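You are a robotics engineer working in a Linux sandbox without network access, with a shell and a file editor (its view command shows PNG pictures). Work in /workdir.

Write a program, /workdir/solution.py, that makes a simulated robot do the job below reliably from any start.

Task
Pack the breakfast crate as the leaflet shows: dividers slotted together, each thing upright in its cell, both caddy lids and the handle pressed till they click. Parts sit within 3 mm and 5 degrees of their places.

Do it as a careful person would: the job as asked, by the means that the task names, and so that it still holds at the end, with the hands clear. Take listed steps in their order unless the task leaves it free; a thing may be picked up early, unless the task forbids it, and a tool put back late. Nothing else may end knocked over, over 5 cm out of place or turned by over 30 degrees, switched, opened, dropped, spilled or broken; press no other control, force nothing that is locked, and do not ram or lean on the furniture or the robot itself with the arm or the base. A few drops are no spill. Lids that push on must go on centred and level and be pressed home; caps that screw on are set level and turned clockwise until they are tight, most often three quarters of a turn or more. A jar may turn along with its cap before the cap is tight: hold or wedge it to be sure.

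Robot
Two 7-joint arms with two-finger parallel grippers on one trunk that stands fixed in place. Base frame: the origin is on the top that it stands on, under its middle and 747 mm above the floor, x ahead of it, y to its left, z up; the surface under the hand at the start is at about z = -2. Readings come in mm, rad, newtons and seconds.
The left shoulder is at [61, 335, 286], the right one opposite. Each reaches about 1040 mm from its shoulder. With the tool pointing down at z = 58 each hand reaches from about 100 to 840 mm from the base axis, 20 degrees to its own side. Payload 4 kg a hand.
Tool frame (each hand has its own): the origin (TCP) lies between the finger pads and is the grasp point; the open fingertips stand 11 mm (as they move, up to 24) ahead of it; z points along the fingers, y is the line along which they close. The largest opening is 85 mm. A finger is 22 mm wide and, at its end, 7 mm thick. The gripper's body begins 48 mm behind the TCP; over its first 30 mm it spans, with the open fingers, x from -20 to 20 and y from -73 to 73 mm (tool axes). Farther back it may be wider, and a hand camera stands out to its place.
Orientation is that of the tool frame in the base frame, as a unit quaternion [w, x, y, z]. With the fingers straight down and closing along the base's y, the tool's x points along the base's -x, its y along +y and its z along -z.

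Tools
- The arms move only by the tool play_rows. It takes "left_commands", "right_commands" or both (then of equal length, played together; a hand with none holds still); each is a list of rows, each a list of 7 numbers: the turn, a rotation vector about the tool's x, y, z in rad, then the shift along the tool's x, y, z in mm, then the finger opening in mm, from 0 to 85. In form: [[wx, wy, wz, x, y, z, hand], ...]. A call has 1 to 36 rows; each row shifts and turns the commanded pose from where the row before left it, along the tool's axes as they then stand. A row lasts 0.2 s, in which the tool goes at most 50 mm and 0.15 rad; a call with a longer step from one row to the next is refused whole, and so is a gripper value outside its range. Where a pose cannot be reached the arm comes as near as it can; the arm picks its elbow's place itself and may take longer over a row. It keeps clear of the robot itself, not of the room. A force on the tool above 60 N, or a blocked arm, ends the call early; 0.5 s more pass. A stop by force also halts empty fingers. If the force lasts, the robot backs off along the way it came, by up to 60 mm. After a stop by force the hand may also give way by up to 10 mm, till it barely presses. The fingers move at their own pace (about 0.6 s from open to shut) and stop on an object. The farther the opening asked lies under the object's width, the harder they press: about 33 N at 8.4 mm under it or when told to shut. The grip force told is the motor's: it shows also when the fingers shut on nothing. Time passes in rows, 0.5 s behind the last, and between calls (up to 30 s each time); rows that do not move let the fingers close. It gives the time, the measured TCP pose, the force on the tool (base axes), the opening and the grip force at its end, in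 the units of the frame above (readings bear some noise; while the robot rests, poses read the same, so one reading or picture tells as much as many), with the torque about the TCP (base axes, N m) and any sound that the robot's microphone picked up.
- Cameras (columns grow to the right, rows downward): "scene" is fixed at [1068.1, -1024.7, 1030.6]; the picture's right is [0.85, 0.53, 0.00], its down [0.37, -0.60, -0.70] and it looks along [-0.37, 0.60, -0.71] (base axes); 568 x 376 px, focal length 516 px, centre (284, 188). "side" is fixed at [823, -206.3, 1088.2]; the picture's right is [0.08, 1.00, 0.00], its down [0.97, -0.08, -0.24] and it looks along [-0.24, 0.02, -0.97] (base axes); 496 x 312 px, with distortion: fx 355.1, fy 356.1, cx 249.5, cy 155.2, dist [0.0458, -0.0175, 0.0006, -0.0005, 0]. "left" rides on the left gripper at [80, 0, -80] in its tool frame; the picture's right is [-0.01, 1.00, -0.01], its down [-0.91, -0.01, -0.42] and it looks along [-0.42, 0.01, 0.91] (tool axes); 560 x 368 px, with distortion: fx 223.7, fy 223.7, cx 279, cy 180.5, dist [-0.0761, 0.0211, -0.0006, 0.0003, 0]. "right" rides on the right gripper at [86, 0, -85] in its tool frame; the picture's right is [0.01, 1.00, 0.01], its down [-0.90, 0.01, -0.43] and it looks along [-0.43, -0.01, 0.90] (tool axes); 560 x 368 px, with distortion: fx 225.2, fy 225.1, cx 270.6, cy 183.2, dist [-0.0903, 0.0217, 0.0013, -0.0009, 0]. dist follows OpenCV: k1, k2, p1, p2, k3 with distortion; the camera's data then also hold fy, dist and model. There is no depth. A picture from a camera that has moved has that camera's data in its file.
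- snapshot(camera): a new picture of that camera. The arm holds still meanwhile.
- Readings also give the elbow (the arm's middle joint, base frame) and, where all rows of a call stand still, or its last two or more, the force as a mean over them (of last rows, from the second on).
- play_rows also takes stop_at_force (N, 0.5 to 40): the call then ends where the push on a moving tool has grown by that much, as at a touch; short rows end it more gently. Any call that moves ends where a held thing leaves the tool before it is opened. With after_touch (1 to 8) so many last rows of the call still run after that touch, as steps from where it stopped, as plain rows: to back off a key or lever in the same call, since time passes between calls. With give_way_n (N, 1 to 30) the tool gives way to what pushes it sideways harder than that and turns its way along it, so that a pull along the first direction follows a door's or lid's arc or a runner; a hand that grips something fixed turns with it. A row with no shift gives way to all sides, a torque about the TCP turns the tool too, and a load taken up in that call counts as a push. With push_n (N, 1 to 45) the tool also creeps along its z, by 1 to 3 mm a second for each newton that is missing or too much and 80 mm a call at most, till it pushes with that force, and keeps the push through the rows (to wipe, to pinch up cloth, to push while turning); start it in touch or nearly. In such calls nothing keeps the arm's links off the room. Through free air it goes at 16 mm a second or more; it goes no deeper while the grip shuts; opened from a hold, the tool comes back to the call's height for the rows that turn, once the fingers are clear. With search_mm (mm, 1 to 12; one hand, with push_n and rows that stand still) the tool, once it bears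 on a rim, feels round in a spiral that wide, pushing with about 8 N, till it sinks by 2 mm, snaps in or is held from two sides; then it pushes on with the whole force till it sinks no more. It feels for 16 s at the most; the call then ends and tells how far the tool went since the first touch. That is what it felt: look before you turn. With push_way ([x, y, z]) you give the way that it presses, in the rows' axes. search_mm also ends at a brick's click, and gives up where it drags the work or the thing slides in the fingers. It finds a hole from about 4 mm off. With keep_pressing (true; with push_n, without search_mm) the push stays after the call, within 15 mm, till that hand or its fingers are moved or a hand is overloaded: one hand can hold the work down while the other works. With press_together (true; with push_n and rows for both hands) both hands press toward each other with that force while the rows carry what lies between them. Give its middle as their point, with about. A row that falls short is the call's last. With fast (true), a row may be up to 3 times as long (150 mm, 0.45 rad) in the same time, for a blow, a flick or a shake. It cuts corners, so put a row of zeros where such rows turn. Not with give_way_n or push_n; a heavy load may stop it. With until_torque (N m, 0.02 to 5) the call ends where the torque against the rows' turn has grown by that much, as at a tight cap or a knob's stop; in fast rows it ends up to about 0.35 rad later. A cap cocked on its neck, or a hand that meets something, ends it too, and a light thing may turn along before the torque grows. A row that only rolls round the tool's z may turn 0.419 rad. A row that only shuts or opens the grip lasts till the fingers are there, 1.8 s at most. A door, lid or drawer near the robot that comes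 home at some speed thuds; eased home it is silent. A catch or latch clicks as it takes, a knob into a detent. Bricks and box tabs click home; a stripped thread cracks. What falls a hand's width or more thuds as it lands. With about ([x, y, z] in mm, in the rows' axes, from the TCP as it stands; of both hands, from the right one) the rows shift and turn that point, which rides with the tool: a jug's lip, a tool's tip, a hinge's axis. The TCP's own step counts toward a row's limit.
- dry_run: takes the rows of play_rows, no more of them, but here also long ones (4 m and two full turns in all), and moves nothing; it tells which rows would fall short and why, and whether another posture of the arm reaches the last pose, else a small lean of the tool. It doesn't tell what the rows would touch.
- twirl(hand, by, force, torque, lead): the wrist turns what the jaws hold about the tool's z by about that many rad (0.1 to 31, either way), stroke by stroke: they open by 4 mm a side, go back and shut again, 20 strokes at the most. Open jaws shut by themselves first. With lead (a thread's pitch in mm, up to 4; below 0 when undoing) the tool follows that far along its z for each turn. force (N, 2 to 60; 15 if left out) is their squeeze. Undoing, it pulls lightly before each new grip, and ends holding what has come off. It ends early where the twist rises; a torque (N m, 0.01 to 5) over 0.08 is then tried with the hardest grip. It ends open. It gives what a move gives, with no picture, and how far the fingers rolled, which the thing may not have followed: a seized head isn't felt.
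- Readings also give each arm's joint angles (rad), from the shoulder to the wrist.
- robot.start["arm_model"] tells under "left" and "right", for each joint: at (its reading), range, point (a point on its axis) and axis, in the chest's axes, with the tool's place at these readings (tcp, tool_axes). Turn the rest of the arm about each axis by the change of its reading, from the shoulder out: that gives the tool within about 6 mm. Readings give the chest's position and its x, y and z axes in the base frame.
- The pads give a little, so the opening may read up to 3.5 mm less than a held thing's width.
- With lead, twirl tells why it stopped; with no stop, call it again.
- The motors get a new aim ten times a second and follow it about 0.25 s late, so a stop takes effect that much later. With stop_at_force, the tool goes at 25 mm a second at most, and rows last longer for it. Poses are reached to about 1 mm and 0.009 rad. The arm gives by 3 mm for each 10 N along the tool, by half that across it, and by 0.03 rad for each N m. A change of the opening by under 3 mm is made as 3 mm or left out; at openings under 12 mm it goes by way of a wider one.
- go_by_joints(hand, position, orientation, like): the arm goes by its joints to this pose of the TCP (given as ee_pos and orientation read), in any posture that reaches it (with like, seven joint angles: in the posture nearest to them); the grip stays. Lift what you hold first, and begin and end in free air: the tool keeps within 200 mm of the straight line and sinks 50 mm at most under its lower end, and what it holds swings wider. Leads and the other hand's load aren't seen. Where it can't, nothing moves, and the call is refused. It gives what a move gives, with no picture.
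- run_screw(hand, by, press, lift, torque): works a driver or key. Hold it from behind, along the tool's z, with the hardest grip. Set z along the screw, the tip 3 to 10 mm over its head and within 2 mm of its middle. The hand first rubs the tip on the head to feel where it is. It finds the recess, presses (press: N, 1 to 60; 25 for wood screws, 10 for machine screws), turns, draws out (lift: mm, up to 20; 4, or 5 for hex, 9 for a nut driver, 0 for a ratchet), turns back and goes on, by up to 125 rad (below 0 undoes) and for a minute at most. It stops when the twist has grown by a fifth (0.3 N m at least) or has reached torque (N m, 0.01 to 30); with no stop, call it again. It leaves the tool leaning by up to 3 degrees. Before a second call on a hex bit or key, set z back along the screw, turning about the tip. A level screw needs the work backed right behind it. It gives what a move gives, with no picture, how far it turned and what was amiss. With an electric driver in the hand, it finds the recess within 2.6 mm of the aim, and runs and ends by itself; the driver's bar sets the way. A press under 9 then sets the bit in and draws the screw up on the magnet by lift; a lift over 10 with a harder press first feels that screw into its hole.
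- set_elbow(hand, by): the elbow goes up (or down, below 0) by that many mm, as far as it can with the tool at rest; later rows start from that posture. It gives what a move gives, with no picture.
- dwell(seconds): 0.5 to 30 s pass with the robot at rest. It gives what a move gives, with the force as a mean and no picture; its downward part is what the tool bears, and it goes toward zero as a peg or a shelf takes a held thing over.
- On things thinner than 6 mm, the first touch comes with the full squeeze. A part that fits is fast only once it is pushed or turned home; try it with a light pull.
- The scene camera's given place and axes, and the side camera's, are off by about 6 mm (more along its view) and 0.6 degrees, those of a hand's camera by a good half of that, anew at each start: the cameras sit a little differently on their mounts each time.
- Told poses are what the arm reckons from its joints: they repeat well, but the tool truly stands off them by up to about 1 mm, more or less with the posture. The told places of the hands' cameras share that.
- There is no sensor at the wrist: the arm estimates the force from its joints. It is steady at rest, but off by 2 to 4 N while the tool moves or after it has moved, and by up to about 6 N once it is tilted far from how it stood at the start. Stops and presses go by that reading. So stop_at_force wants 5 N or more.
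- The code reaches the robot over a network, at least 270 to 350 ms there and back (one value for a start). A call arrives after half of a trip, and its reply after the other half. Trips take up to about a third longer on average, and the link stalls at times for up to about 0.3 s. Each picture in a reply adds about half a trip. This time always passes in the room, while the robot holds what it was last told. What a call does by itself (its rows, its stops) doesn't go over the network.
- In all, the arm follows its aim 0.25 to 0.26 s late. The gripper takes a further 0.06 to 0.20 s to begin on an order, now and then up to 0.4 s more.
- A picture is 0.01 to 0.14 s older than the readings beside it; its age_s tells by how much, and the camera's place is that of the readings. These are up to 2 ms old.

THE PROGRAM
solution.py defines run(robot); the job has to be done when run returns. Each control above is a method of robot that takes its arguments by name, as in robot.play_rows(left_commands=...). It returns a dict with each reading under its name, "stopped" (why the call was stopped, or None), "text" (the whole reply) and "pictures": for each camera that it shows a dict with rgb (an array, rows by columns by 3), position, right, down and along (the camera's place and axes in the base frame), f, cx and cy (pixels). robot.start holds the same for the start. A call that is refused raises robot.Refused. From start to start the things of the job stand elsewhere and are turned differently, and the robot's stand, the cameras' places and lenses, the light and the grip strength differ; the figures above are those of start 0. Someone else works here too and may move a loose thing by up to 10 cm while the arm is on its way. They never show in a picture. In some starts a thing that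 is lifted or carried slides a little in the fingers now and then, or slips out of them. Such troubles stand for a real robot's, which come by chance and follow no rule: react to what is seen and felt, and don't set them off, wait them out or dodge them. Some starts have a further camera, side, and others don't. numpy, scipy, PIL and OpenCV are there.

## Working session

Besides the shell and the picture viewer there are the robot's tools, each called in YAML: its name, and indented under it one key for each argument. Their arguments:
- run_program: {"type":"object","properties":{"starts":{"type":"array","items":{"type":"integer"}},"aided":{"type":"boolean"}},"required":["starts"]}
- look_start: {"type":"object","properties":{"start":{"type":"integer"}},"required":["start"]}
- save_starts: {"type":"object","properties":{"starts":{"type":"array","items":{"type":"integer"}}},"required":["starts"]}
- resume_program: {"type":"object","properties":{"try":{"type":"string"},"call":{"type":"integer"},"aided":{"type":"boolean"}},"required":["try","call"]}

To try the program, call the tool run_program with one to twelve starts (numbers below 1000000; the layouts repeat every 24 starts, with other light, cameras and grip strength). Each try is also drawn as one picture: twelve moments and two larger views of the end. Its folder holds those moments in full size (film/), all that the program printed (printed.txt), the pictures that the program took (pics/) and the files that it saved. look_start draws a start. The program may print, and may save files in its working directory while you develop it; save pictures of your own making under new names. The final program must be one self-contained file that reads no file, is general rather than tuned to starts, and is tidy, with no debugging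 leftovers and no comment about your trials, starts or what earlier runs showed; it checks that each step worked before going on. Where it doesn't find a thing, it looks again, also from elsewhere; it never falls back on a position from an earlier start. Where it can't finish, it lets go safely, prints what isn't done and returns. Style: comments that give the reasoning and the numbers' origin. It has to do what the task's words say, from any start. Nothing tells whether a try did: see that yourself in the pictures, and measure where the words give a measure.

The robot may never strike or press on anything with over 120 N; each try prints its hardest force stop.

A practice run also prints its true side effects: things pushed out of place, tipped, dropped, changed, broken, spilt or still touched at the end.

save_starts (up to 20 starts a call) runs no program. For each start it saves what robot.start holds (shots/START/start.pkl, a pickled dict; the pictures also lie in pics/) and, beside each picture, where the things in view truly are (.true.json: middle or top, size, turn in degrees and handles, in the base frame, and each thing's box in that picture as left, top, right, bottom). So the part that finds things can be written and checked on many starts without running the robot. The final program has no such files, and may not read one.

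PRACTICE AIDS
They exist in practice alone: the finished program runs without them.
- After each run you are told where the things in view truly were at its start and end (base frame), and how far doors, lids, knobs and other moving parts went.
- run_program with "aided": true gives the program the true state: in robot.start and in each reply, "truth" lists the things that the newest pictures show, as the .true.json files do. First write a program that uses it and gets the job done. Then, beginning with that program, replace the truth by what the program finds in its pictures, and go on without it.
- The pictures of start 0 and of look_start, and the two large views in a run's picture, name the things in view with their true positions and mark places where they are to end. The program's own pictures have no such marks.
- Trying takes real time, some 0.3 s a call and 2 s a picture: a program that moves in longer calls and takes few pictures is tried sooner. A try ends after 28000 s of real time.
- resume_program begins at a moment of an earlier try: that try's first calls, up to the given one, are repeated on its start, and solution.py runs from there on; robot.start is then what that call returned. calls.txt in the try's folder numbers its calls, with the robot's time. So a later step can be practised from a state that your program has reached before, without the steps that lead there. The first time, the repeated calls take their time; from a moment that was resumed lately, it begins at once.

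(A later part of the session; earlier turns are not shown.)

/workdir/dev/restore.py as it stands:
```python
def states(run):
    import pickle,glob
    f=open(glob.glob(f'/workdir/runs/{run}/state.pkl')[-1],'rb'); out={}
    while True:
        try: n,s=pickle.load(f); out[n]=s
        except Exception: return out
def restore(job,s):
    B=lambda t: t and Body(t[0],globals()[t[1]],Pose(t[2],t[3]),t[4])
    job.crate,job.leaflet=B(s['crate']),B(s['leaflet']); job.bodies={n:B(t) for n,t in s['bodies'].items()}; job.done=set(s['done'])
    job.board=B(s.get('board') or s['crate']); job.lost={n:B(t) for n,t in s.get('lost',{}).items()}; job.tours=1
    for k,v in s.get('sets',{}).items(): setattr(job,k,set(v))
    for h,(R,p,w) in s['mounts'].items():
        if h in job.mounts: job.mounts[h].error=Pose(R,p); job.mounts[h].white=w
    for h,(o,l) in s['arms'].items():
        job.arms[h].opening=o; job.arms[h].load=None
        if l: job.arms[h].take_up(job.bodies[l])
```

```bash
cd /workdir && wc -l src/*.py && cat mk.sh && cat src/i_job.py
```

```text
   207 src/a_geom.py
    91 src/b_hand.py
   260 src/c_view.py
   202 src/d_shapes.py
    70 src/e_find.py
   365 src/f_round.py
   391 src/g_arm.py
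   102 src/h_grasp.py
   220 src/i_job.py
   431 src/j_job.py
  2339 total
#!/bin/bash
# mk.sh runner [run call mode]
cd /workdir
{ cat src/*.py; if [ -n "$2" ]; then echo "RESUME=('$2',$3,'${4:-state}')"; else echo "RESUME=None"; fi; cat dev/restore.py dev/rec.py dev/$1.py; } > solution.py
cd /tmp && python -c "import sys; sys.path.insert(0,'/workdir'); sys.dont_write_bytecode=True; import solution"


# ----------------------------------------------------------------------------------------------
# The job
# ----------------------------------------------------------------------------------------------

# The leaflet's steps in their order. Each part has its place in the crate's frame: x, y, z and turn.
LID_SEAT = 68.0     # of a closed lid's lower rim, over its caddy's foot
STEPS = [
    {"long divider 1": (-30, 0, FLOOR, 90), "long divider 2": (30, 0, FLOOR, 90)},
    {"short divider 1": (0, -60, FLOOR, 0), "short divider 2": (0, 0, FLOOR, 0), "short divider 3": (0, 60, FLOOR, 0)},
    {"milk": (-60, -90, FLOOR, 0), "orange juice": (-60, -30, FLOOR, 0),
     "berry juice": (-60, 30, FLOOR, 0), "water": (-60, 90, FLOOR, 0)},
    {"tea": (0, -90, FLOOR, 0), "muesli": (0, -30, FLOOR, 0),
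     "biscuits": (0, 30, FLOOR, 0), "coffee": (0, 90, FLOOR, 0)},
    {"tea lid": (0, -90, FLOOR + LID_SEAT, 0), "coffee lid": (0, 90, FLOOR + LID_SEAT, 0)},
    {"jam": (60, -90, FLOOR, 0), "salt": (60, -30, FLOOR, 0),
     "pepper": (60, 30, FLOOR, 0), "honey": (60, 90, FLOOR, 0)},
    {"handle": (0, 0, 13, 90)}]
PLACES = {name: place for step in STEPS for name, place in step.items()}
SHAPES = {name: ROUND[name][0] if name in ROUND else {"long": LONG, "short": SHORT, "handle": HANDLE}[name.split()[0]]
          for name in PLACES}


def needed_for(name):
    """What must be done before a part: the dividers of earlier steps, a lid's caddy, and for the handle all else."""
    earlier = itertools.chain(*itertools.takewhile(lambda step: name not in step, STEPS))
    return {other for other in earlier if "divider" in other or name in (other + " lid", "handle")}


# Where the hands look from at first, in the crate's frame: eye, aim on the table, heading of the camera's side.
# Each hand sees the crate at three turns of its wrist, which its calibration needs.
SURVEY = {
    "left": [((150, 0, 280), (20, 0), 0), ((-20, 30, 280), (-20, 30), 0), ((0, 230, 280), (0, 50), 90),
             ((30, 520, 330), (30, 330), 90), ((130, 400, 340), (50, 380), 0), ((110, 250, 300), (40, 250), 0),
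             ((30, 150, 310), (30, 350), -90), ((0, -60, 280), (0, 40), -90)],
    "right": [((0, -520, 320), (0, -370), -90), ((0, -250, 280), (0, -70), -90), ((170, 0, 280), (40, 0), 0),
              ((200, -250, 320), (110, -250), 0), ((200, -470, 320), (110, -450), 0),
              ((-40, -420, 320), (-170, -420), 0), ((-40, -200, 320), (-170, -220), 0),
              ((-20, -10, 300), (-110, 0), 0), ((0, 60, 280), (0, -40), 90), ((0, -200, 320), (0, -380), 90)]}


class Lookout(Cell):
    """Finds and measures the parts."""

    def __init__(self, robot):
        super().__init__(robot)
        self.vouched = set()    # parts that one picture doubted and several then showed in the same place
        self.tours = 0

    def loose(self):
        held = [arm.load for arm in self.arms.values()]
        return [body for name, body in self.bodies.items() if name not in self.packed and body not in held]

    def tour(self):
        """Both hands look over the whole table, each time from somewhat other places."""
        frame, views = self.board.pose, {}
        aside = 50 * level(2.4 * self.tours) * (self.tours > 0)
        self.tours += 1
        for hand, arm in self.arms.items():
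            arm.other.park()
            views[hand] = [arm.look() for eye, aim, yaw in SURVEY[hand]
                           if arm.face(frame(eye) + aside, frame((*aim, 0)), heading(frame.x) + yaw * DEG)]
        return views

    def look_around(self, point):
        """Pictures of a spot from all sides, by the free hand that is better placed."""
        arm = min(self.arms.values(), key=lambda arm: (bool(arm.load), abs(norm(point - SHOULDER[arm.hand]) - 480)))
        arm.other.park()
        yaw, spot = heading(point - SHOULDER[arm.hand]), vec(*point[:2], self.board.pose.p[2])
        return [arm.look() for turn in vec(0, 90, 180, 270) * DEG
                if arm.face(spot + 130 * level(yaw + turn) + 290 * UP, spot, yaw + np.sin(turn))]

    def survey(self):
        """Finds the crate, calibrates the hands' cameras on it, and finds the parts."""
        for arm in self.arms.values():
            arm.unroll()
        # If the first pictures don't show the crate, the hands look for it over the middle of their reach.
        guess = find_crate(list(self.first_views.values())) or Body("crate", CRATE, MID_REACH, 1.0)
        for _ in range(3):
            self.board = guess
            views = self.tour()
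            both = views["left"] + views["right"]
            crate = sharpen_crate(guess, both)
            # Over half of its outline lies on edges where it truly is, and under 0.3 elsewhere.
            if min(map(len, views.values())) > 3 and support(crate, both, within=3)[0] > 0.42:
                break
            guess = find_crate(both) or guess
        else:
            raise Trouble("the crate isn't in sight")
        self.crate, fingers = crate, [finger_view(views[hand], arm.camera) for hand, arm in self.arms.items()]
        calibrate(self.crate, both, fingers)
        self.board = self.crate.at(self.crate.pose)
        self.leaflet = find_leaflet(self.board, both)
        for hand in HANDS:
            set_white(self.leaflet, views[hand])
        self.find(set(PLACES) - set(ROUND), views["left"], self.board.point(20, 300, 0), 260)
        self.find(ROUND, views["right"] + views["left"][:1], self.board.point(-20, -220, 0), 470)

    def find(self, names, views, middle, reach):
        """Enters those of the named parts that are missing and that the pictures show near a point."""
        names = [name for name in PLACES if name in names and name not in self.bodies]
        for kinds in ((HANDLE,), (LONG, SHORT)):
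            shapes = [SHAPES[name] for name in names if SHAPES[name] in kinds]
            for body in find_bars(shapes, self.board, views, middle, reach, self.known()) if shapes else ():
                body.name = next(name for name in names if SHAPES[name] is body.shape and name not in self.bodies)
                self.bodies[body.name] = body
        if names := [name for name in names if name in ROUND]:
            found = find_round(names, self.board, self.leaflet, views, middle, reach, self.known())
            self.bodies.update({name: body for name, (_, body) in found.items()})

    def doubted(self, views, point, reach):
        """The loose parts near a point that the pictures should show at their places, but don't."""
        def missed(body):
            others = self.around(body)
            seen = fit(body.at(body.pose), views, others, (3, 2), "xy")
            if 20 < support(seen, views, others)[1] and rating(seen, views, others) < .5: print("   weak", body.name, round(rating(seen, views, others), 2), np.round(support(seen, views, others, 1.3), 2))  #DBG
            return support(seen, views, others)[1] > 20 and rating(seen, views, others) < 0.38

        return [body for body in self.loose() if norm((body.middle - point)[:2]) < reach and missed(body)]

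    def search(self, name):
        """Looks for lost parts where they were last and, if the named one is still missing, everywhere."""
        while self.lost:
            point = next(iter(self.lost.values())).middle
            views = self.look_around(point)
            for body in self.doubted(views, point, 200):
                self.lose(body)
            near = [self.lost.pop(n) for n, old in list(self.lost.items()) if norm((old.middle - point)[:2]) < 200]
            self.find(PLACES, views, point, 300)
            for old in near:
                print("   searched", old.name, old.pose.p.round(), "->", old.name in self.bodies and (self.bodies[old.name].pose.p.round(), round(self.bodies[old.name].tilt / DEG)))  #DBG
                if old.name in self.bodies and norm(self.bodies[old.name].middle - old.middle) < 5:
                    self.vouched.add(old.name)
        if name not in self.bodies:
            views = [view for some in self.tour().values() for view in some]
            for body in self.loose():
                if body in self.doubted(best_views(views, body.middle, 5), body.middle, 1):
                    del self.bodies[body.name]
            for y in (-300, 300):
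                self.find(PLACES, views, self.board.point(-20, y, 0), 450)
        if name not in self.bodies:
            raise Trouble("it isn't in sight")

    def look_at_crate(self, arm):
        """A picture from each hand. The crate, with all in it, is put where the working arm sees it, and the other
        picture is moved to agree: that takes out the arms' own errors, and the crate's creeping under pushes."""
        views, others = [arm.look(), arm.other.look()], self.around(self.crate)
        both = fit(shift_search(self.crate.at(self.crate.pose), views, (6, 6, 0), 1.5, others), views, others, (3, 2), "xyY")
        seen = [fit(both.at(both.pose), [view], others, (1.5, 1), "xyY") for view in views]
        shares = [support(crate, [view], others)[0] for crate, view in zip(seen, views)]
        print("    anchor", arm.hand, *[self.crate.pose.local(c.pose.p).round(1) for c in seen], np.round(shares, 2))  #DBG
        if shares[0] < 0.5:
            self.look_round_crate()
            raise Trouble("the crate isn't where it was")
        self.move_crate(seen[0].pose)
        views[1].told = seen[0].pose * seen[1].pose.inverse() * views[1].told
        return views[:1 + (shares[1] > 0.5)]

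    def look_round_crate(self):
        """Pictures of the crate from all sides, in which it is found anew."""
        views, old = self.look_around(self.crate.middle), self.crate.pose
        tries, others = [self.crate.at(old)], self.around(self.crate)
        if found := find_crate(views):
            turn = wrap(2 * (heading(found.pose.x) - heading(old.x))) / 2
            tries.append(self.crate.at(Pose(rot(turn * UP) @ old.R, (*found.pose.p[:2], old.p[2]))))
        for crate in tries:
            fit(shift_search(crate, views, (8, 8, 0), 2, others), views, others, (3, 2, 1.5), "xyY")
        self.move_crate(max(tries, key=lambda crate: support(crate, views, others)[0]).pose)
        return views

    def move_crate(self, pose):
        change, self.crate.pose = pose * self.crate.pose.inverse(), pose
        for name in self.packed:
            self.bodies[name].pose = change * self.bodies[name].pose

    def measure_load(self, arm, views):
        """Finds how a part sits in the fingers. It can only shift and turn in the plane of the pads."""
        body, pads, others, free = arm.load, backed(arm.pose, -12), self.around(arm.load), "xzP"
        if body.shape is HANDLE:        # its round bar can also roll between the pads
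            pads, free = Pose(body.pose.R, body.point(0, 0, HANDLE_BAR)), "xzPR"
        before = body.pose  #DBG

        def fitted(guess):      # in the air, only a fifth of an outline meets edges by chance
            return evidence(fit(guess, views, others, (4, 2, 1, 1), free, pads), views, others, 1, 0.2)

        tries = [(1.2 * fitted(body), body.pose)]      # mostly it hasn't slid
        for turn, axis in itertools.product(range(-24, 25, 4), (pads.y, pads.x)[:len(free) - 2]):
            slid = body.at(body.pose.turned(rot(turn * DEG * axis), pads.p))
            tries.append((fitted(shift_search(slid, views, (21, 0, 21), 1.5, others, pads.R)), slid.pose))
        body.pose = max(tries, key=lambda pair: pair[0])[1]
        print("    load", pads.local((body.pose * before.inverse())(pads.p)).round(1), round((rotvec(body.pose.R @ before.R.T) @ pads.y) / DEG, 1), [np.round(support(body, [v], others), 2).tolist() for v in views], "slid" * (body.pose is not tries[0][1]), round(max([t[0] for t in tries[1:]]) / tries[0][0], 2))  #DBG
        arm.take_up(body)

    def measure_packed(self, name, views):
        """Fits a part that stands at its height in the crate. Returns its way off its place; None if it isn't there."""
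        body, place = self.bodies[name], self.place_of(name)
        others = self.around(*self.group(name))
        seen = body.at(Pose(place.R, (*body.pose.p[:2], place.p[2])))
        if name in ROUND:
            fit(shift_search(seen, views, (7, 7, 0), 1, others), views, others, (2, 1, 1), "xy")
        else:       # a divider or the handle may stand proud at either end
            tries = [body.at(place * Pose(rot((a - b) / (2 * body.shape.half) * EY), (0, 0, (a + b) / 2)))
                     for a, b in itertools.product((0, 2.5, 5, 7.5), repeat=2)]
            seen = max((fit(guess, views, others, (2, 1), "y", place) for guess in tries),
                       key=lambda guess: evidence(guess, views, others, 1, 0.2))
        print("    packed", name, place.local(seen.pose.p).round(1), round(seen.tilt / DEG, 1), [np.round(support(seen, [v], others, 1.3), 2).tolist() for v in views], round(rating(seen, views, others), 2))  #DBG
        if support(seen, views, others, 1.3)[0] < 0.45:
            return None
        for part in self.group(name):
            part.pose = self.place_of(part.name).shifted((seen.pose.p - place.p) * (name in ROUND))
        return max(norm(seen.point(x, 0, 0) - body.at(place).point(x, 0, 0)) for x in (-body.shape.half, body.shape.half))

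    def group(self, name):
        """A part, and with a lid its caddy."""
        return [self.bodies[part] for part in {name, name.removesuffix(" lid")}]

    def place_of(self, name):
        x, y, z, turn = PLACES[name]
        return Pose(self.crate.pose.R @ rot(turn * DEG * UP), self.crate.point(x, y, z))
```

```bash
cd /workdir && cat src/j_job.py
```

```text
class Job(Lookout):
    """Handles the parts."""

    def __init__(self, robot):
        super().__init__(robot)
        self.done = set()
        self.failed = []        # tool poses of grasps that didn't work

    # Picking up

    def seats(self, name, step):
        """A part's place, in the turns that it may have there."""
        return [self.place_of(name) * Pose(rot(a * DEG * UP)) for a in range(0, 360, step if name in ROUND else 180)]

    def rated(self, arm, body, grasps):
        """(merit, grasp), counting in how awkward it will be to put the part in its place when it is held so."""
        costs, seats = {}, self.seats(body.name, 30)
        for grasp in grasps:
            hold = grasp.pose.inverse()
            key = (*hold.p.round(), *hold.z.round(2))
            if key not in costs:
                costs[key] = min(effort(arm.hand, seat * grasp.pose) for seat in seats) if by_top(hold) else 0
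            yield grasp.merit - min(costs[key], 12), grasp

    def grasp_choices(self, bodies, *without):
        """(merit, (arm, body, grasp)) for any of the bodies, the best first."""
        obstacles = {body: self.obstacles(body, *without).near(body.middle, 450) for body in bodies}
        options = []
        for body, arm in itertools.product(bodies, self.arms.values()):
            for merit, grasp in self.rated(arm, body, grasps_of(body)):
                pose = body.pose * grasp.pose
                crossing = max(0, -arm.side * self.board.pose.local(pose.p)[1]) / 150       # each arm has its own side
                cost = effort(arm.hand, pose) + crossing + 2 * sum(alike(pose, other) for other in self.failed)
                if cost < np.inf:
                    options.append((merit - cost, (arm, body, grasp)))

        def deduction(option):
            _, body, grasp = option
            return cramp(room_for(body.pose * grasp.pose, grasp.opening, grasp.width, obstacles[body]))

        return best_first(options, deduction)

    def best_merit(self, bodies, *without):
        return next(self.grasp_choices(bodies, *without), [-99])[0]

    def blockers(self, bodies, merit):
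        """One or two loose parts that are worth moving aside for a better grasp; each move counts as 4 in merit."""
        near = [b for b in self.loose() if b not in bodies and min(norm(b.middle - a.middle) for a in bodies) < 160]
        for count in range(1, min(int(-merit / 5), len(near), 2) + 1):
            merits = {some: min(self.best_merit(bodies, *some), self.best_merit(some))
                      for some in itertools.combinations(near, count)}
            print("  merit", round(merit, 1), {"+".join(b.name for b in some): round(g, 1) for some, g in merits.items() if g > merit})  #DBG
            if max(merits.values()) > merit + 4 * count:
                return list(max(merits, key=merits.get))
        return []

    def fetch(self, name, insist):
        """Picks a part up; of dividers, the one that is easiest to get at. Returns the arm that has it."""
        bodies = [self.bodies[name]] if name in ROUND else [b for b in self.loose() if b.shape is SHAPES[name]]
        merit = self.best_merit(bodies)
        if merit < -5 and not insist and name in ROUND:
            raise Trouble("it is hard to get at, and waits")
        in_the_way = self.blockers(bodies, merit)
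        while in_the_way:
            arm = self.pick(in_the_way)
            in_the_way.remove(arm.load)
            self.set_down(arm)
        arm = self.pick(bodies)
        twin = self.bodies[name]
        twin.name, arm.load.name = arm.load.name, name
        self.bodies.update({twin.name: twin, name: arm.load})
        return arm

    def pick(self, bodies):
        tried = {arm: [] for arm in self.arms.values()}
        for merit, (arm, body, grasp) in self.grasp_choices(bodies):
            pose = body.pose * grasp.pose
            if len(tried[arm]) == 4 or any(alike(pose, other) for other in tried[arm]):
                continue
            # It looks from above the tallest part if it can, in case one has been put here meanwhile.
            hovers = [backed(pose, back) for back in (np.clip(self.board.pose.p[2] + 142 - pose.p[2], 60, 120), 60)]
            hovers = [hover for hover in hovers if clearance([hover], 85, self.obstacles(body)) > 2]
            if not hovers:
                continue
            hover = min(hovers, key=lambda hover: max(strain(arm.hand, hover), 0.8))
            print("  pick", body.name, arm.hand, round(merit, 1), "room", round(room_for(pose, grasp.opening, grasp.width, self.obstacles(body)), 1), round(grasp.opening), grasp.pose.p.round(), pose.p.round(), pose.z.round(2))  #DBG
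            arm.grip(85)
            if arm.reach(hover, [pose, pose.shifted(50 * UP)]):
                self.confirm(body, arm.look())
                self.close_on(arm, body, grasp)
                arm.take_up(body)
                arm.rise(50, 12)
                return arm
            tried[arm].append(pose)
        raise Trouble("no hand gets at it")

    def confirm(self, body, view):
        """Makes sure that a part and its neighbours are still there, and takes its place as this arm sees it."""
        seen = fit(body.at(body.pose), [view], self.around(body), (4, 2, 1), "xy" if body.name in ROUND else "xyY")
        print("    look", (seen.pose.p - body.pose.p).round(1), np.round(support(seen, [view], self.around(body)), 2), round(rating(seen, [view], self.around(body)), 2))  #DBG
        moved = {*self.doubted([view], body.middle, 180), *[body] * int(norm(seen.middle - body.middle) > 4)}
        if moved := [other for other in moved if other.name not in self.vouched]:
            for other in moved:
                self.lose(other)
            raise Trouble(f"the {moved[0].name} isn't where it was")
        if norm(seen.middle - body.middle) <= 4:
            body.pose = seen.pose

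    def close_on(self, arm, body, grasp):
        pose = backed(body.pose * grasp.pose, -grasp.rub)
        arm.grip(grasp.opening)
        arm.settle(backed(pose, 36))
        if arm.feel_to(pose) and pose.gap(arm.pose)[0] > 2:
            trouble = "the fingers met something on their way in"
        else:
            arm.settle(pose)
            arm.grip(0)
            print("    grip", arm.width, round(grasp.width, 1), pose.local(arm.pose.p).round(1), arm.force)  #DBG
            if max(grasp.width - 4, 2) < arm.width < grasp.width + 3:
                return
            trouble = f"the fingers closed to {arm.width:.0f} mm instead of {grasp.width:.0f}"
        self.failed.append(pose)
        arm.let_go(grasp.opening)
        if body in self.loose():
            self.lose(body)
        raise Trouble(trouble)

    def hand_over(self, giver):
        """A part that was picked up by its side goes to the other hand, which takes it by its top."""
        taker, body, give = giver.other, giver.load, giver.hold.inverse()
        opening = giver.width + 16
        fingers = hand_solids(opening).placed(give)
        ranked = best_first(((merit + abs(g.pose.y @ give.y), g) for merit, g in self.rated(taker, body, top_grasps(body))),
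                            lambda g: cramp(room_for(g.pose, g.opening, g.width, fingers) - 4))
        grasps = [grasp for _, grasp in itertools.islice(ranked, 2)]
        options = []
        for x, y, z in itertools.product((-40, 50), (-270, -135, 0, 135, 270), (200, 270)):
            spot = self.board.point(x, y, z)
            # Beside the crate if it can be, so that what slips doesn't fall into it.
            cost = 2 * (abs(y) < 200) + z / 50 + norm(spot - giver.pose.p) / 300
            for R in meeting_axes(give, grasps[0].pose):
                held = Pose(R, spot - R @ give.p)
                if (R @ (give.z - grasps[0].pose.z))[1] * giver.side < -0.5:
                    leans = sum(angle_between(R @ tool.z, -UP) ** 2 for tool in (give, grasps[0].pose))
                    options += [(-cost - 2 * leans, (held * give, held * grasp.pose, grasp)) for grasp in grasps]
        obstacles = self.obstacles(body)

        def deduction(option):
            total = effort(giver.hand, option[0]) + effort(taker.hand, option[1])
            rooms = (clearance([pose, backed(pose, 70)], 85, obstacles, arm.cargo) for pose, arm in zip(option, (giver, taker)))
            return total if total < np.inf and min(rooms) > 25 else np.inf

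        tried = []
        for merit, (offer, take, grasp) in best_first(options, deduction):
            if any(alike(offer, a) and alike(take, b) for a, b in tried):
                continue
            print("  meet", round(merit, 1), self.board.pose.local(offer.p).round(), offer.z.round(2), take.z.round(2), "room", round(room_for(grasp.pose, grasp.opening, grasp.width, fingers), 1))  #DBG
            taker.grip(85)
            if giver.reach(offer, [backed(offer, 70)]) and taker.travel(backed(take, 70), [take]):
                break
            tried.append((offer, take))
            if len(tried) == 5:
                raise Trouble("the hands can't meet")
        else:
            raise Trouble("the hands can't meet")
        views = [giver.look(), taker.look()]
        self.measure_load(giver, views)
        self.close_on(taker, body, grasp)
        giver.load = None
        body.pose = taker.pose * grasp.pose.inverse()
        taker.take_up(body)
        giver.let_go(opening, 70)
        return taker

    def set_down(self, arm):
        """Puts what an arm holds on a free spot: upright if it is held by its top, else lying."""
        body, board = arm.load, self.board
        things, obstacles = self.around(body), self.obstacles(body)
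        lean = turn_onto(body.pose.z, UP) if by_top(arm.hold) else turn_onto(arm.pose.z, -UP)
        level_body = rot((heading(board.pose.x) - heading(lean @ arm.pose.x)) * UP) @ lean @ body.pose.R
        options = []
        for x, y, turn in itertools.product((-60, 30, 120), (*range(-360, 361, 40), -432, 432), (0, 90, 180, 270)):
            laid = Pose(rot(turn * DEG * UP) @ level_body)
            points = laid(body.shape.cloud * body.scale)
            laid = laid.shifted(board.point(x, y, 0) - (*points.mean(0)[:2], points[:, 2].min()))
            below, on_board = ground(board, points + laid.p), board.pose.local(points + laid.p) / board.scale
            # Wholly on the board or wholly beside it, and not in front of it, where the table may end.
            if np.ptp(below) == 0 and on_board[:, 0].max() < BOARD_X[1] and RACK.distance(on_board).min() > 8:
                pose = laid.shifted((below[0] - board.pose.p[2]) * UP) * arm.hold.inverse()
                room = things.distance(points + laid.p).min()
                if room > 12:
                    options.append((min(room, 80) / 10 - norm(pose.p - arm.pose.p) / 150 - effort(arm.hand, pose), pose))
        opening = max(arm.width + 14, 16)
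        for _, pose in itertools.islice(best_first(options, lambda p: cramp(clearance([p], opening, obstacles))), 6):
            print("  set down", body.name, board.pose.local(pose.p).round())  #DBG
            if arm.reach(pose.shifted(40 * UP), [pose]):
                arm.touch_down(pose)
                print("    down", (arm.pose.p - pose.p).round(1), arm.force)  #DBG
                if body.shape is HANDLE and by_top(arm.hold):
                    self.steady(arm)
                arm.let_go(max(opening, arm.opening))
                return
        raise Trouble("there is no free spot for it")

    def steady(self, arm):
        """The handle topples at a lean of 4 degrees, so the fingers stay round its bar till it is seen to stand free.

        In righting itself the bar moves by 10 mm at the most. If it has gone on to a finger, that pushes it back.
        """
        handle, others, arm.load = arm.load, self.around(arm.load), None
        for opening in (arm.width + 6, 45):
            arm.grip(opening)
        for _ in range(3):
            handle.pose = arm.pose * arm.hold
            aside = arm.pose.local(shift_search(handle, [arm.look()], (0, 16, 0), 0.5, others, arm.pose.R).top)[1]
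            print("    aside", round(aside, 1))  #DBG
            if abs(aside) < 12:
                return
            arm.go([arm.pose.shifted(-np.sign(aside) * way * arm.pose.y) for way in (abs(aside) + 11, 11)], 2)

    # Putting in

    def attend(self, name, choices, opening, height):
        """Brings an arm over a part's place, at the best of some (arm, pose), and the other to watch from aside."""
        obstacles = self.obstacles(*self.group(name))

        def deduction(choice):
            arm, pose = choice
            # The other hand watches from the front corner on its side, and sees most along the pads' normal.
            corner = self.crate.pose.R @ level(-arm.side * 50 * DEG)
            return (effort(arm.hand, pose) + cramp(room_for(pose, opening, opening, obstacles))
                    + 2 * abs(pose.x @ corner) + 0.3 * pose.gap(arm.pose)[1] + pose.gap(arm.pose)[0] / 30)

        tried = []
        for _, (arm, pose) in best_first(((0, choice) for choice in choices), deduction):
            if not any(alike(pose, other) for other in tried) and len(tried) < 4:
                hover = pose.shifted(height * UP)
                if arm.crowded([hover, pose]):
                    self.watch(arm.other, name, pose)
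                if arm.reach(hover, [pose]):
                    self.watch(arm.other, name, pose)
                    return arm, pose
                tried.append(pose)
        raise Trouble("its place is out of reach")

    def watch(self, arm, name, worker):
        """Takes an arm's camera to where it sees a place in the crate, past the other hand that will work there."""
        target = self.crate.point(*PLACES[name][:2], 75)
        path = [planned_solids(arm.other.hand, worker.shifted(rise * UP)) for rise in (60, 0, 120)]
        screens = Solids.join([self.around(*self.group(name)), path[0]])
        points = target + np.array([22 * level(a) + z * UP for a in range(6) for z in (-5, 15)])
        options = []
        for bearing, rise, distance in itertools.product(np.arange(0, 360, 15) * DEG, (33, 45), (270, 340)):
            eye = target + distance * (np.cos(rise * DEG) * level(bearing) + np.sin(rise * DEG) * UP)
            if level(bearing) @ self.crate.pose.y * arm.side > 0.3:
                merit = (3 * abs(level(bearing) @ worker.y) - 10 * screens.hides(points, eye).mean() - distance / 70
                         - rise / 15)
                for turn in range(-90, 91, 30):
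                    pose = arm.viewpoint(eye, target, bearing + turn * DEG)
                    options.append((merit - abs(turn) / 90 - 0.5 * pose.gap(arm.pose)[1], pose))
        arm.take_post(options, Solids.join(path))

    def aim(self, arm):
        """Measures the crate and the part in the fingers. Returns the pose at which the part is to end."""
        body, views = arm.load, self.look_at_crate(arm)
        self.measure_load(arm, views)
        seat = self.place_of(body.name)
        if body.shape is LID and self.measure_packed(body.name.removesuffix(" lid"), views) is not None:
            seat.p[:2] = self.bodies[body.name.removesuffix(" lid")].pose.p[:2]
        if body.name in ROUND:
            seat.R = turn_onto(body.pose.z, UP) @ body.pose.R
        elif seat.x @ body.pose.x < 0:
            seat.R = seat.R @ rot(np.pi * UP)
        return seat

    def put(self, arm):
        body, name = arm.load, arm.load.name
        opening = max(arm.width + 10, 16)
        entry = {LID: 12, HANDLE: 28, LONG: 33}.get(body.shape, 45)     # over its seat, where it begins to go in
        _, pose = self.attend(name, [(arm, seat * arm.hold.inverse()) for seat in self.seats(name, 10)], opening, entry + 20)
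        for _ in range(3):
            seat, planned = self.aim(arm), pose
            pose = seat * arm.hold.inverse()
            if planned.gap(pose)[1] > 4 * DEG and clearance([pose], opening, self.obstacles(body)) < 0:
                raise Trouble("it has turned in the fingers")
            arm.settle(pose.shifted((entry + 7) * UP))
            if body.shape in (LONG, SHORT):
                pose = arm.thread(seat) * arm.hold.inverse()
                print("    threaded", seat.local(body.pose.p).round(1), arm.force)  #DBG
            arm.touch_down(pose)
            print("    down", seat.local(body.pose.p).round(1), arm.force)  #DBG
            for radius in (1.2, 1.2):
                if arm.pose.p[2] - pose.p[2] > 3.5 and name not in self.clicked:
                    arm.stir(pose, radius)
                    arm.touch_down(pose)
                    print("    down", seat.local(body.pose.p).round(1), arm.force)  #DBG
            if -5 < arm.pose.p[2] - pose.p[2] < 4.5 or name in self.clicked:
                self.packed.add(name)
                arm.let_go(opening)
                return
            arm.go([pose.shifted((entry + 20) * UP)], 10)
        raise Trouble("it doesn't go in")

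    def stand_over(self, name):
        """Brings the better placed arm, open, over a part in the crate. Returns it, and its grasp of the part."""
        body = self.bodies[name]
        grasps = top_grasps(body, [0])
        grasps = [grasp for grasp in grasps if grasp.merit == grasps[0].merit]
        choices = {(arm, self.place_of(name) * grasp.pose): grasp for arm in self.arms.values() for grasp in grasps}
        arm, pose = self.attend(name, choices, grasps[0].opening, 65)
        arm.grip(85)
        return arm, choices[arm, pose]

    def press(self, name):
        """Presses a lid or the handle with the shut fingertips, harder each time, until it clicks."""
        arm, grasp = self.stand_over(name)
        body = self.bodies[name]
        arm.grip(0)
        pose = Pose((self.place_of(name) * grasp.pose).R, body.top + tip_reach(0) * UP)
        arm.settle(pose.shifted(10 * UP))
        arm.touch_down(pose)
        print("    on top", round(arm.pose.p[2] - tip_reach(0) - body.height - self.place_of(name).p[2], 1), arm.force)  #DBG
        for force in (15, 28, 40):
            top = arm.pose
            arm.play([top.shifted(-depth * UP) for depth in (*range(4, 37, 4), 28, 20)], stop_at_force=force, after_touch=2)
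            print("    press", force, (arm.pose.p - top.p).round(1), arm.force)  #DBG
            arm.go([top.shifted(3 * UP)], 10)
            arm.touch_down(top)
            print("    on top", round(arm.pose.p[2] - tip_reach(0) - body.height - self.place_of(name).p[2], 1), arm.force)  #DBG
            if name in self.clicked:
                break
        arm.rise(50)
        if name not in self.clicked:
            raise Trouble("it didn't click")

    def check(self, name):
        """Measures where a part sits. One that is more than 1.8 mm off is moved, so as to stay well within 3 mm."""
        for _ in range(3):
            arm, grasp = self.stand_over(name)
            body, off = self.bodies[name], self.measure_packed(name, self.look_at_crate(arm))
            if off is None:
                if (off := self.measure_packed(name, self.look_round_crate())) is None:
                    self.lose(body)
                    raise Trouble("it isn't seen in its place")
                arm, grasp = self.stand_over(name)
            if off < (1.8 if name in ROUND else 3):
                return
            self.close_on(arm, body, grasp)
            pose = self.place_of(name) * grasp.pose
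            arm.settle(pose.shifted(1.2 * UP))
            arm.touch_down(pose)
            body.pose = arm.pose * grasp.pose.inverse()
            arm.let_go(grasp.opening)
        raise Trouble("it doesn't stay in the middle of its place")

    # The order of work

    def holder(self):
        return next((arm for arm in self.arms.values() if arm.load), None)

    def advance(self, name, insist):
        """Takes a part from where it is now to its place."""
        self.task, arm = name, self.holder()
        if arm and arm.load.name != name:
            self.set_down(arm)
        if not self.holder():
            self.search(name)
        if name not in self.packed:
            self.clicked.discard(name)
            arm = self.holder() or self.fetch(name, insist)
            self.put(arm if by_top(arm.hold) else self.hand_over(arm))
        if SHAPES[name] in (HANDLE, LID) and name not in self.clicked:
            self.press(name)
        self.check(name)

    def work(self, names):
        """Does the parts of one step, each in up to six tries."""
        waiting, tries = [name for name in names if needed_for(name) <= self.done], dict.fromkeys(names, 0)
        waiting = [name for name in waiting if name not in self.done]  #DBG
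        while waiting:
            name = waiting.pop(0)
            print(name, self.readings["clock"])  #DBG
            try:
                self.advance(name, insist=tries[name] > 0 or not waiting)
                self.done.add(name)
            except (Trouble, self.robot.Refused) as trouble:
                print(f"{name}: {trouble}")
                tries[name] += 1
                tries[name] += 2 * ("in sight" in str(trouble))  #DBG
                if tries[name] < 6:     # what is in the hand goes on, but for one fresh start; else the others come first
                    waiting.insert(0 if self.holder() and tries[name] != 3 else len(waiting), name)

    def review(self):
        """Measures again all that stands loose in its cell. Returns the names of what is no longer in place."""
        views = self.look_round_crate()
        names = [name for name in ROUND if name in self.done and name + " lid" not in self.packed]
        names = [name for name in names if (off := self.measure_packed(name, views)) is None or off > 2.4]
        self.done -= set(names)
        return names

    def pack(self):
        for step in STEPS[:-1]:
            self.work(step)
        self.work(self.review())
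        self.work(STEPS[-1])
        self.work(self.review())

    def clear_hands(self):
        if arm := self.holder():
            try:
                self.set_down(arm)
            except Trouble:     # then it is lowered on the spot till it rests on something
                arm.feel_to(arm.pose.shifted(-arm.pose.p[2] * UP))
                arm.let_go(arm.width + 14)
        for arm in self.arms.values():
            arm.park()


def run(robot):
    job = Job(robot)
    for stage in (job.survey, job.pack, job.clear_hands):
        try:
            stage()
        except (Trouble, robot.Refused) as trouble:
            print(f"Stopped: {trouble}")
        if not job.leaflet:     # the table wasn't made out, so nothing was touched
            break
    undone = [name for name in PLACES if name not in job.done]
    print("Not done: " + ", ".join(undone) if undone else "The crate is packed.")
```

```bash
cd /workdir && cat src/d_shapes.py src/e_find.py
```

```text
# ----------------------------------------------------------------------------------------------
# The parts of the kit. Their measures were read off close pictures; the whole kit comes a few
# percent larger or smaller, and that one factor is measured on the crate.
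# ----------------------------------------------------------------------------------------------

def dotted(pieces, pitch, width):
    """Points along straight pieces, each given as (start, end, further numbers): point, direction, numbers."""
    rows = [np.zeros((0, 6 + width))]
    for a, b, first, last in pieces:
        a, b = vec(*a), vec(*b)
        count = max(round(norm(b - a) / pitch), 1)
        ends = np.r_[a, unit(b - a), first], np.r_[b, unit(b - a), last]
        rows.append(np.linspace(*ends, 2 * count + 1)[1::2])
    return np.split(np.concatenate(rows), (3, 6), 1)


class Shape:
    """Solids and what outlines them: `lines` that always show (start, end and maybe the lighter side),
    `corners` that count only against the background (start, end, the two faces' normals), and `cones`
    (start, end, their radii)."""

    def __init__(self, solids, lines=(), corners=(), cones=(), height=0.0, half=0.0, pitch=5):
        self.solids, self.height, self.half = Solids.join(solids), height, half
        self.lines = dotted([(a, b, *(side or [np.zeros(3)]) * 2) for a, b, *side in lines], pitch, 3)
        self.corners = dotted([(a, b, np.r_[m, n], np.r_[m, n]) for a, b, m, n in corners], pitch, 6)
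        slopes = [(r1 - r0) / norm(vec(*b) - a) for a, b, r0, r1 in cones]
        self.cones = dotted([(a, b, (r0, k), (r1, k)) for (a, b, r0, r1), k in zip(cones, slopes)], pitch, 2)

    def cloud(self):
        return self.solids.surface(12)

    def outline(self, eye):
        """Points, tangents and lighter sides of the edges, and of the cones where the sight grazes them."""
        centre, axis, numbers = self.cones
        radius, slope = numbers[:, :1], numbers[:, 1:]
        along = ((eye - centre) * axis).sum(1, keepdims=True)
        facing = eye - centre - along * axis
        cosine = (radius + slope * along) / (norm(facing)[:, None] + 1e-9)
        grazed = np.abs(cosine[:, 0]) < 0.95
        points, tangents, normals = self.corners
        contour = ((eye - points) * normals[:, :3]).sum(1) * ((eye - points) * normals[:, 3:]).sum(1) < 0
        parts = [self.lines, [v[contour] for v in (points, tangents, 0 * points)]]
        for side in (-1, 1):
            out = unit(cosine * facing + side * np.sqrt(np.maximum(1 - cosine ** 2, 0)) * cross(axis, facing))
            parts.append([v[grazed] for v in (centre + radius * out, unit(axis + slope * out), 0 * out)])
        return [np.concatenate(column) for column in zip(*parts)]


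class Body:
    """A shape at a place. Its origin is the middle of its underside, its z is up when it stands."""

    def __init__(self, name, shape, pose, scale):
        self.name, self.shape, self.pose, self.scale = name, shape, pose, scale

    def at(self, pose):
        return Body(self.name, self.shape, pose, self.scale)

    def point(self, *local):
        return self.pose(vec(*local) * self.scale)

    @property
    def height(self):
        return self.shape.height * self.scale

    @property
    def middle(self):
        return self.point(0, 0, self.shape.height / 2)

    @property
    def top(self):
        return self.point(0, 0, self.shape.height)

    @property
    def tilt(self):
        return angle_between(self.pose.z, UP)

    @property
    def solids(self):
        return self.shape.solids.placed(self.pose, self.scale)

    def outline(self, eye):
        eye = self.pose.local(eye) / self.scale
        points, tangents, lighter = self.shape.outline(eye)
        seen = ~self.shape.solids.hides(points, eye, -0.4)
        return self.pose(points[seen] * self.scale), tangents[seen] @ self.pose.R.T, lighter[seen] @ self.pose.R.T


def chain(corners):
    return list(zip(corners, corners[1:]))


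def rectangle(x, y, z):
    return chain([(-x, -y, z), (x, -y, z), (x, y, z), (-x, y, z), (-x, -y, z)])


def ring(radius, z, count=24):
    return chain([radius / np.cos(np.pi / count) * level(a) + z * UP for a in np.linspace(0, 2 * np.pi, count + 1)])


class Lathe(Shape):
    """A round thing, from its profile of (radius, height). `plain` are heights that show its own colour,
    `lettering` is the height of its printed name."""

    def __init__(self, profile, plain, lettering=0.0, rings=()):
        cones = [(z0 * UP, z1 * UP, r0, r1) for (r0, z0), (r1, z1) in chain(profile) if z1 - z0 > 3]
        solids = [Solids.rod(a, b, min(r0, r1)) for a, b, r0, r1 in cones]
        solids += [Solids.rod(a, a + t * (b - a), r0 + t * (r1 - r0))
                   for a, b, r0, r1 in cones if r0 - r1 > 3 for t in (0.2, 0.45, 0.7)]
        lines = [piece for circle in (profile[0], profile[-1], *rings) for piece in ring(*circle)]
        super().__init__(solids, lines, cones=cones, height=profile[-1][1])
        self.profile, self.plain, self.lettering = np.array(profile), plain, lettering
        self.radius = self.profile[:, 0].max()

    def radius_at(self, z):
        return np.interp(z, self.profile[:, 1], self.profile[:, 0])


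BOTTLE = Lathe([(20.7, 1), (21.4, 3), (21.5, 74), (11.5, 101.5), (14.6, 102), (14.4, 113.7)], (12, 30, 82), 58)
TUBE = Lathe([(21.3, 0.5), (21.6, 91.2)], (15, 45, 80), 67)
CADDY = Lathe([(21, 0), (21, 33), (21.4, 35), (21.4, 65), (19.5, 67), (19, 77)], (10, 25, 40), 57)
JAR = Lathe([(20.8, 1.5), (21.4, 4), (21.4, 49), (20.5, 52), (20.3, 64.3)], (9, 46, 58), 32, [(21.6, 17.5), (21.6, 41)])
SHAKER = Lathe([(20, 0.4), (20.4, 30), (20.4, 54), (19.7, 67), (15.5, 72)], (10, 22, 60), 44, [(19.7, 67)])
LID = Lathe([(21.6, 0), (21.6, 14.3)], (8,))

# The crate's frame: x points to its front, away from the leaflet, y to the side where the dividers wait.
FLOOR, RIM, DIVIDER_HEIGHT = 6.0, 38.0, 44.0
BOARD_X, BOARD_Y, BOARD_THICKNESS = (-114, 182), (-404, 404), 9.0
HANDLE_SPAN, HANDLE_BAR, BAR_WIDTH = 131.3, 123.2, 17.4
# Fixed on the board: two rows of blocks that hold the dividers on edge, and two sockets for the handle.
RACK = Solids.join([*(Solids.box((x - 9, x + 9), (177, 331), (0, 13)) for x in (-18, 86)),
                    *(Solids.box((x - 7, x + 7), (357, 387), (0, 26)) for x in (-98, 165))])


def crate_shape(inner_x=88.6, inner_y=118.6, wall=7.8):
    outer_x, outer_y = inner_x + wall, inner_y + wall
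    solids = [Solids.box((-outer_x, outer_x), (-outer_y, outer_y), (0, FLOOR))]
    lines = rectangle(outer_x, outer_y, 0)
    for s in (-1, 1):
        solids += [Solids.box((s * inner_x, s * outer_x), (-outer_y, outer_y), (0, RIM)),
                   Solids.box((-outer_x, outer_x), (s * inner_y, s * outer_y), (0, RIM))]
        lines += [((s * inner_x, y - 20, RIM), (s * inner_x, y + 20, RIM), s * EX) for y in (-90, -30, 30, 90)]
        lines += [((x - 20, s * inner_y, RIM), (x + 20, s * inner_y, RIM), s * EY) for x in (-60, 0, 60)]
        lines += [((s * outer_x, -outer_y, RIM), (s * outer_x, outer_y, RIM), -EX * (s > 0)),
                  ((-outer_x, s * outer_y, RIM), (outer_x, s * outer_y, RIM), -s * EY)]
    return Shape(solids, lines, height=RIM)


def divider_shape(half, slots, slot_z):
    """A board on edge, along its x. Its slots open at the height `slot_z`."""
    top = DIVIDER_HEIGHT
    stops = [-half + 3] + [x + k for x in slots for k in (-5, 5)] + [half - 3]
    corners = []
    for s in (-1, 1):
        for z, out in ((0, -UP), (top, UP)):
            ends = stops if z == slot_z else (stops[0], stops[-1])
            corners += [((a, 2 * s, z), (b, 2 * s, z), s * EY, out) for a, b in zip(ends[::2], ends[1::2])]
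        corners += [((k * half, 2 * s, 3), (k * half, 2 * s, top - 2), s * EY, k * EX) for k in (-1, 1)]
        corners += [((s * half, -1, top), (s * half, 1, top), s * EX, UP)] * 3
    shape = Shape([Solids.box((-half, half), (-2, 2), (0, top))], corners=corners, height=top, half=half)
    shape.slots = [(x, abs(slot_z - depth)) for x in slots for depth in (5, 10, 15)]
    return shape


def handle_shape():
    """A round bar along x on two flat legs."""
    radius, top = BAR_WIDTH / 2, 133.5
    solids, corners = [Solids.rod((-HANDLE_SPAN, 0, HANDLE_BAR), (HANDLE_SPAN, 0, HANDLE_BAR), radius)], []
    for x in (-HANDLE_SPAN, HANDLE_SPAN):
        solids.append(Solids.box((x - 2, x + 2), (-8.5, 8.5), (0, top)))
        for k in (-1, 1):
            face = x + 2 * k
            corners += [((face, 8.5 * s, 6), (face, 8.5 * s, top), k * EX, s * EY) for s in (-1, 1)]
            corners += [((face, -7, z), (face, 7, z), k * EX, out) for z, out in ((0, -UP), (top, UP))]
    return Shape(solids, corners=corners, cones=[((-122, 0, HANDLE_BAR), (122, 0, HANDLE_BAR), radius, radius)],
                 height=HANDLE_BAR + radius, half=HANDLE_SPAN)


def leaflet_shape(half=196, length=280):
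    """A card that leans back at 60 degrees from its lower edge, with its prop behind it."""
    lean = Pose(rot(-30 * DEG * EY))
    corners = lean([(0, -half, 0), (0, half, 0), (0, half, length), (0, -half, length), (0, -half, 0)])
    inward = [unit(lean((0, 0, length / 2)) - (a + b) / 2) for a, b in chain(corners)]
    return Shape([Solids.box((-60, 0), (-half, half), (0, length)).placed(lean),
                  Solids.box((-200, -100), (-half, half), (0, 170))],
                 [(a, b, side) for (a, b), side in zip(chain(corners), inward)], pitch=10)


def pads_shape(opening=85.2):
    w, tip = opening / 2, tip_reach(opening)
    lines = []
    for side in (-1, 1):
        lines += [((-7, side * w, tip), (7, side * w, tip)),
                  ((11, side * (w + 2), tip - 37.5), (11, side * (w + 6), tip - 37.5))]
        lines += [((x, side * y, tip - 4), (x, side * y, tip - 36)) for x, y in ((-11, w), (11, w + 1), (11, w + 6.6))]
    return Shape([], lines, pitch=1)


CRATE, HANDLE, LEAFLET, PADS = crate_shape(), handle_shape(), leaflet_shape(), pads_shape()
LONG, SHORT = divider_shape(118, (-60, 0, 60), DIVIDER_HEIGHT), divider_shape(88, (-30, 30), 0)
# ----------------------------------------------------------------------------------------------
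# Finding things without a first guess
# ----------------------------------------------------------------------------------------------

def grid_points(frame, xs, ys, z=0.0):
    x, y = np.meshgrid(xs, ys, indexing="ij")
    return frame(np.stack([x, y, np.full(x.shape, z)], -1))


def edge_field(views, points):
    """Edges in a plane of grid points, as a mean over the views: strength times e^(2i direction).

    Edges that truly lie in the plane fall on the same cells in every view; others are smeared out.
    """
    total, count = np.zeros(points.shape[:2] + (2,), np.float32), np.zeros(points.shape[:2], np.float32)
    for view in views:
        pixels, seen = view.project(points)
        seen &= view.sample(pixels, view.open) > 0.5
        total += seen[..., None] * orientations(tones_of(cv2.GaussianBlur(view.sample(pixels), (0, 0), 0.7)))
        count += seen
    return total / (count[..., None] + 0.3)


def peaks(score, spacing, most, least=0.0):
    """Indices of the highest local maxima."""
    top = (score == ndimage.maximum_filter(score, spacing)) & (score > least)
    return np.argwhere(top)[np.argsort(-score[top])[:most]]


def turned_field(field, angle):
    """The field in axes turned by `angle` about the grid's middle: above 0 for edges across the new x."""
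    side = len(field)
    matrix = cv2.getRotationMatrix2D(((side - 1) / 2,) * 2, -angle / DEG, 1)
    return cv2.warpAffine(field @ np.float32([np.cos(2 * angle), np.sin(2 * angle)]), matrix, (side, side))


def find_crate(views):
    """The crate, by the rectangle of its rim, anywhere in the arms' reach. None if it isn't seen."""
    pitch, rim = 3, 44
    cells = pitch * np.arange(-190, 191)
    field = edge_field(views, grid_points(MID_REACH, cells, cells, rim))
    half_x, half_y = round(92 / pitch), round(122 / pitch)
    angles = np.arange(-90, 90, 3) * DEG
    scores = []
    for angle in angles:
        across = turned_field(field, angle)
        long, short = cv2.blur(across, (2 * half_y, 5)), cv2.blur(-across, (5, 2 * half_x))
        sides = [np.roll(long, k * half_x, 0) for k in (-1, 1)] + [np.roll(short, k * half_y, 1) for k in (-1, 1)]
        scores.append(np.prod(np.maximum(sides, 0.02), 0))
    best, which = np.max(scores, 0), np.argmax(scores, 0)
    tried = []
    for i, j in peaks(best, 7, 5):
        R = rot(angles[which[i, j]] * UP)
        crate = Body("crate", CRATE, Pose(R, MID_REACH.p + R @ vec(cells[i], cells[j], rim - 38)), 1.0)
        fit(crate, views, reaches=(8, 6, 4), free="xyzY")
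        tried.append((support(crate, views, within=4)[0], crate))
    score, crate = max(tried, key=lambda pair: pair[0], default=(0, None))
    return crate if score > 0.45 else None


def sharpen_crate(crate, views):
    """The crate's true size and height. Its two rim edges are easily mixed up, so several guesses are tried."""
    tries = []
    for scale, rise in itertools.product((0.96, 0.987, 1.013, 1.04), (-7, 0, 7)):
        guess = Body("crate", CRATE, crate.pose.shifted(rise * UP), scale)
        fit(shift_search(guess, views, (8, 8, 0), 2), views, reaches=(3, 2), free="xyzYs")
        tries.append(guess)
    return max(tries, key=lambda body: support(body, views, within=1.5)[0])
```

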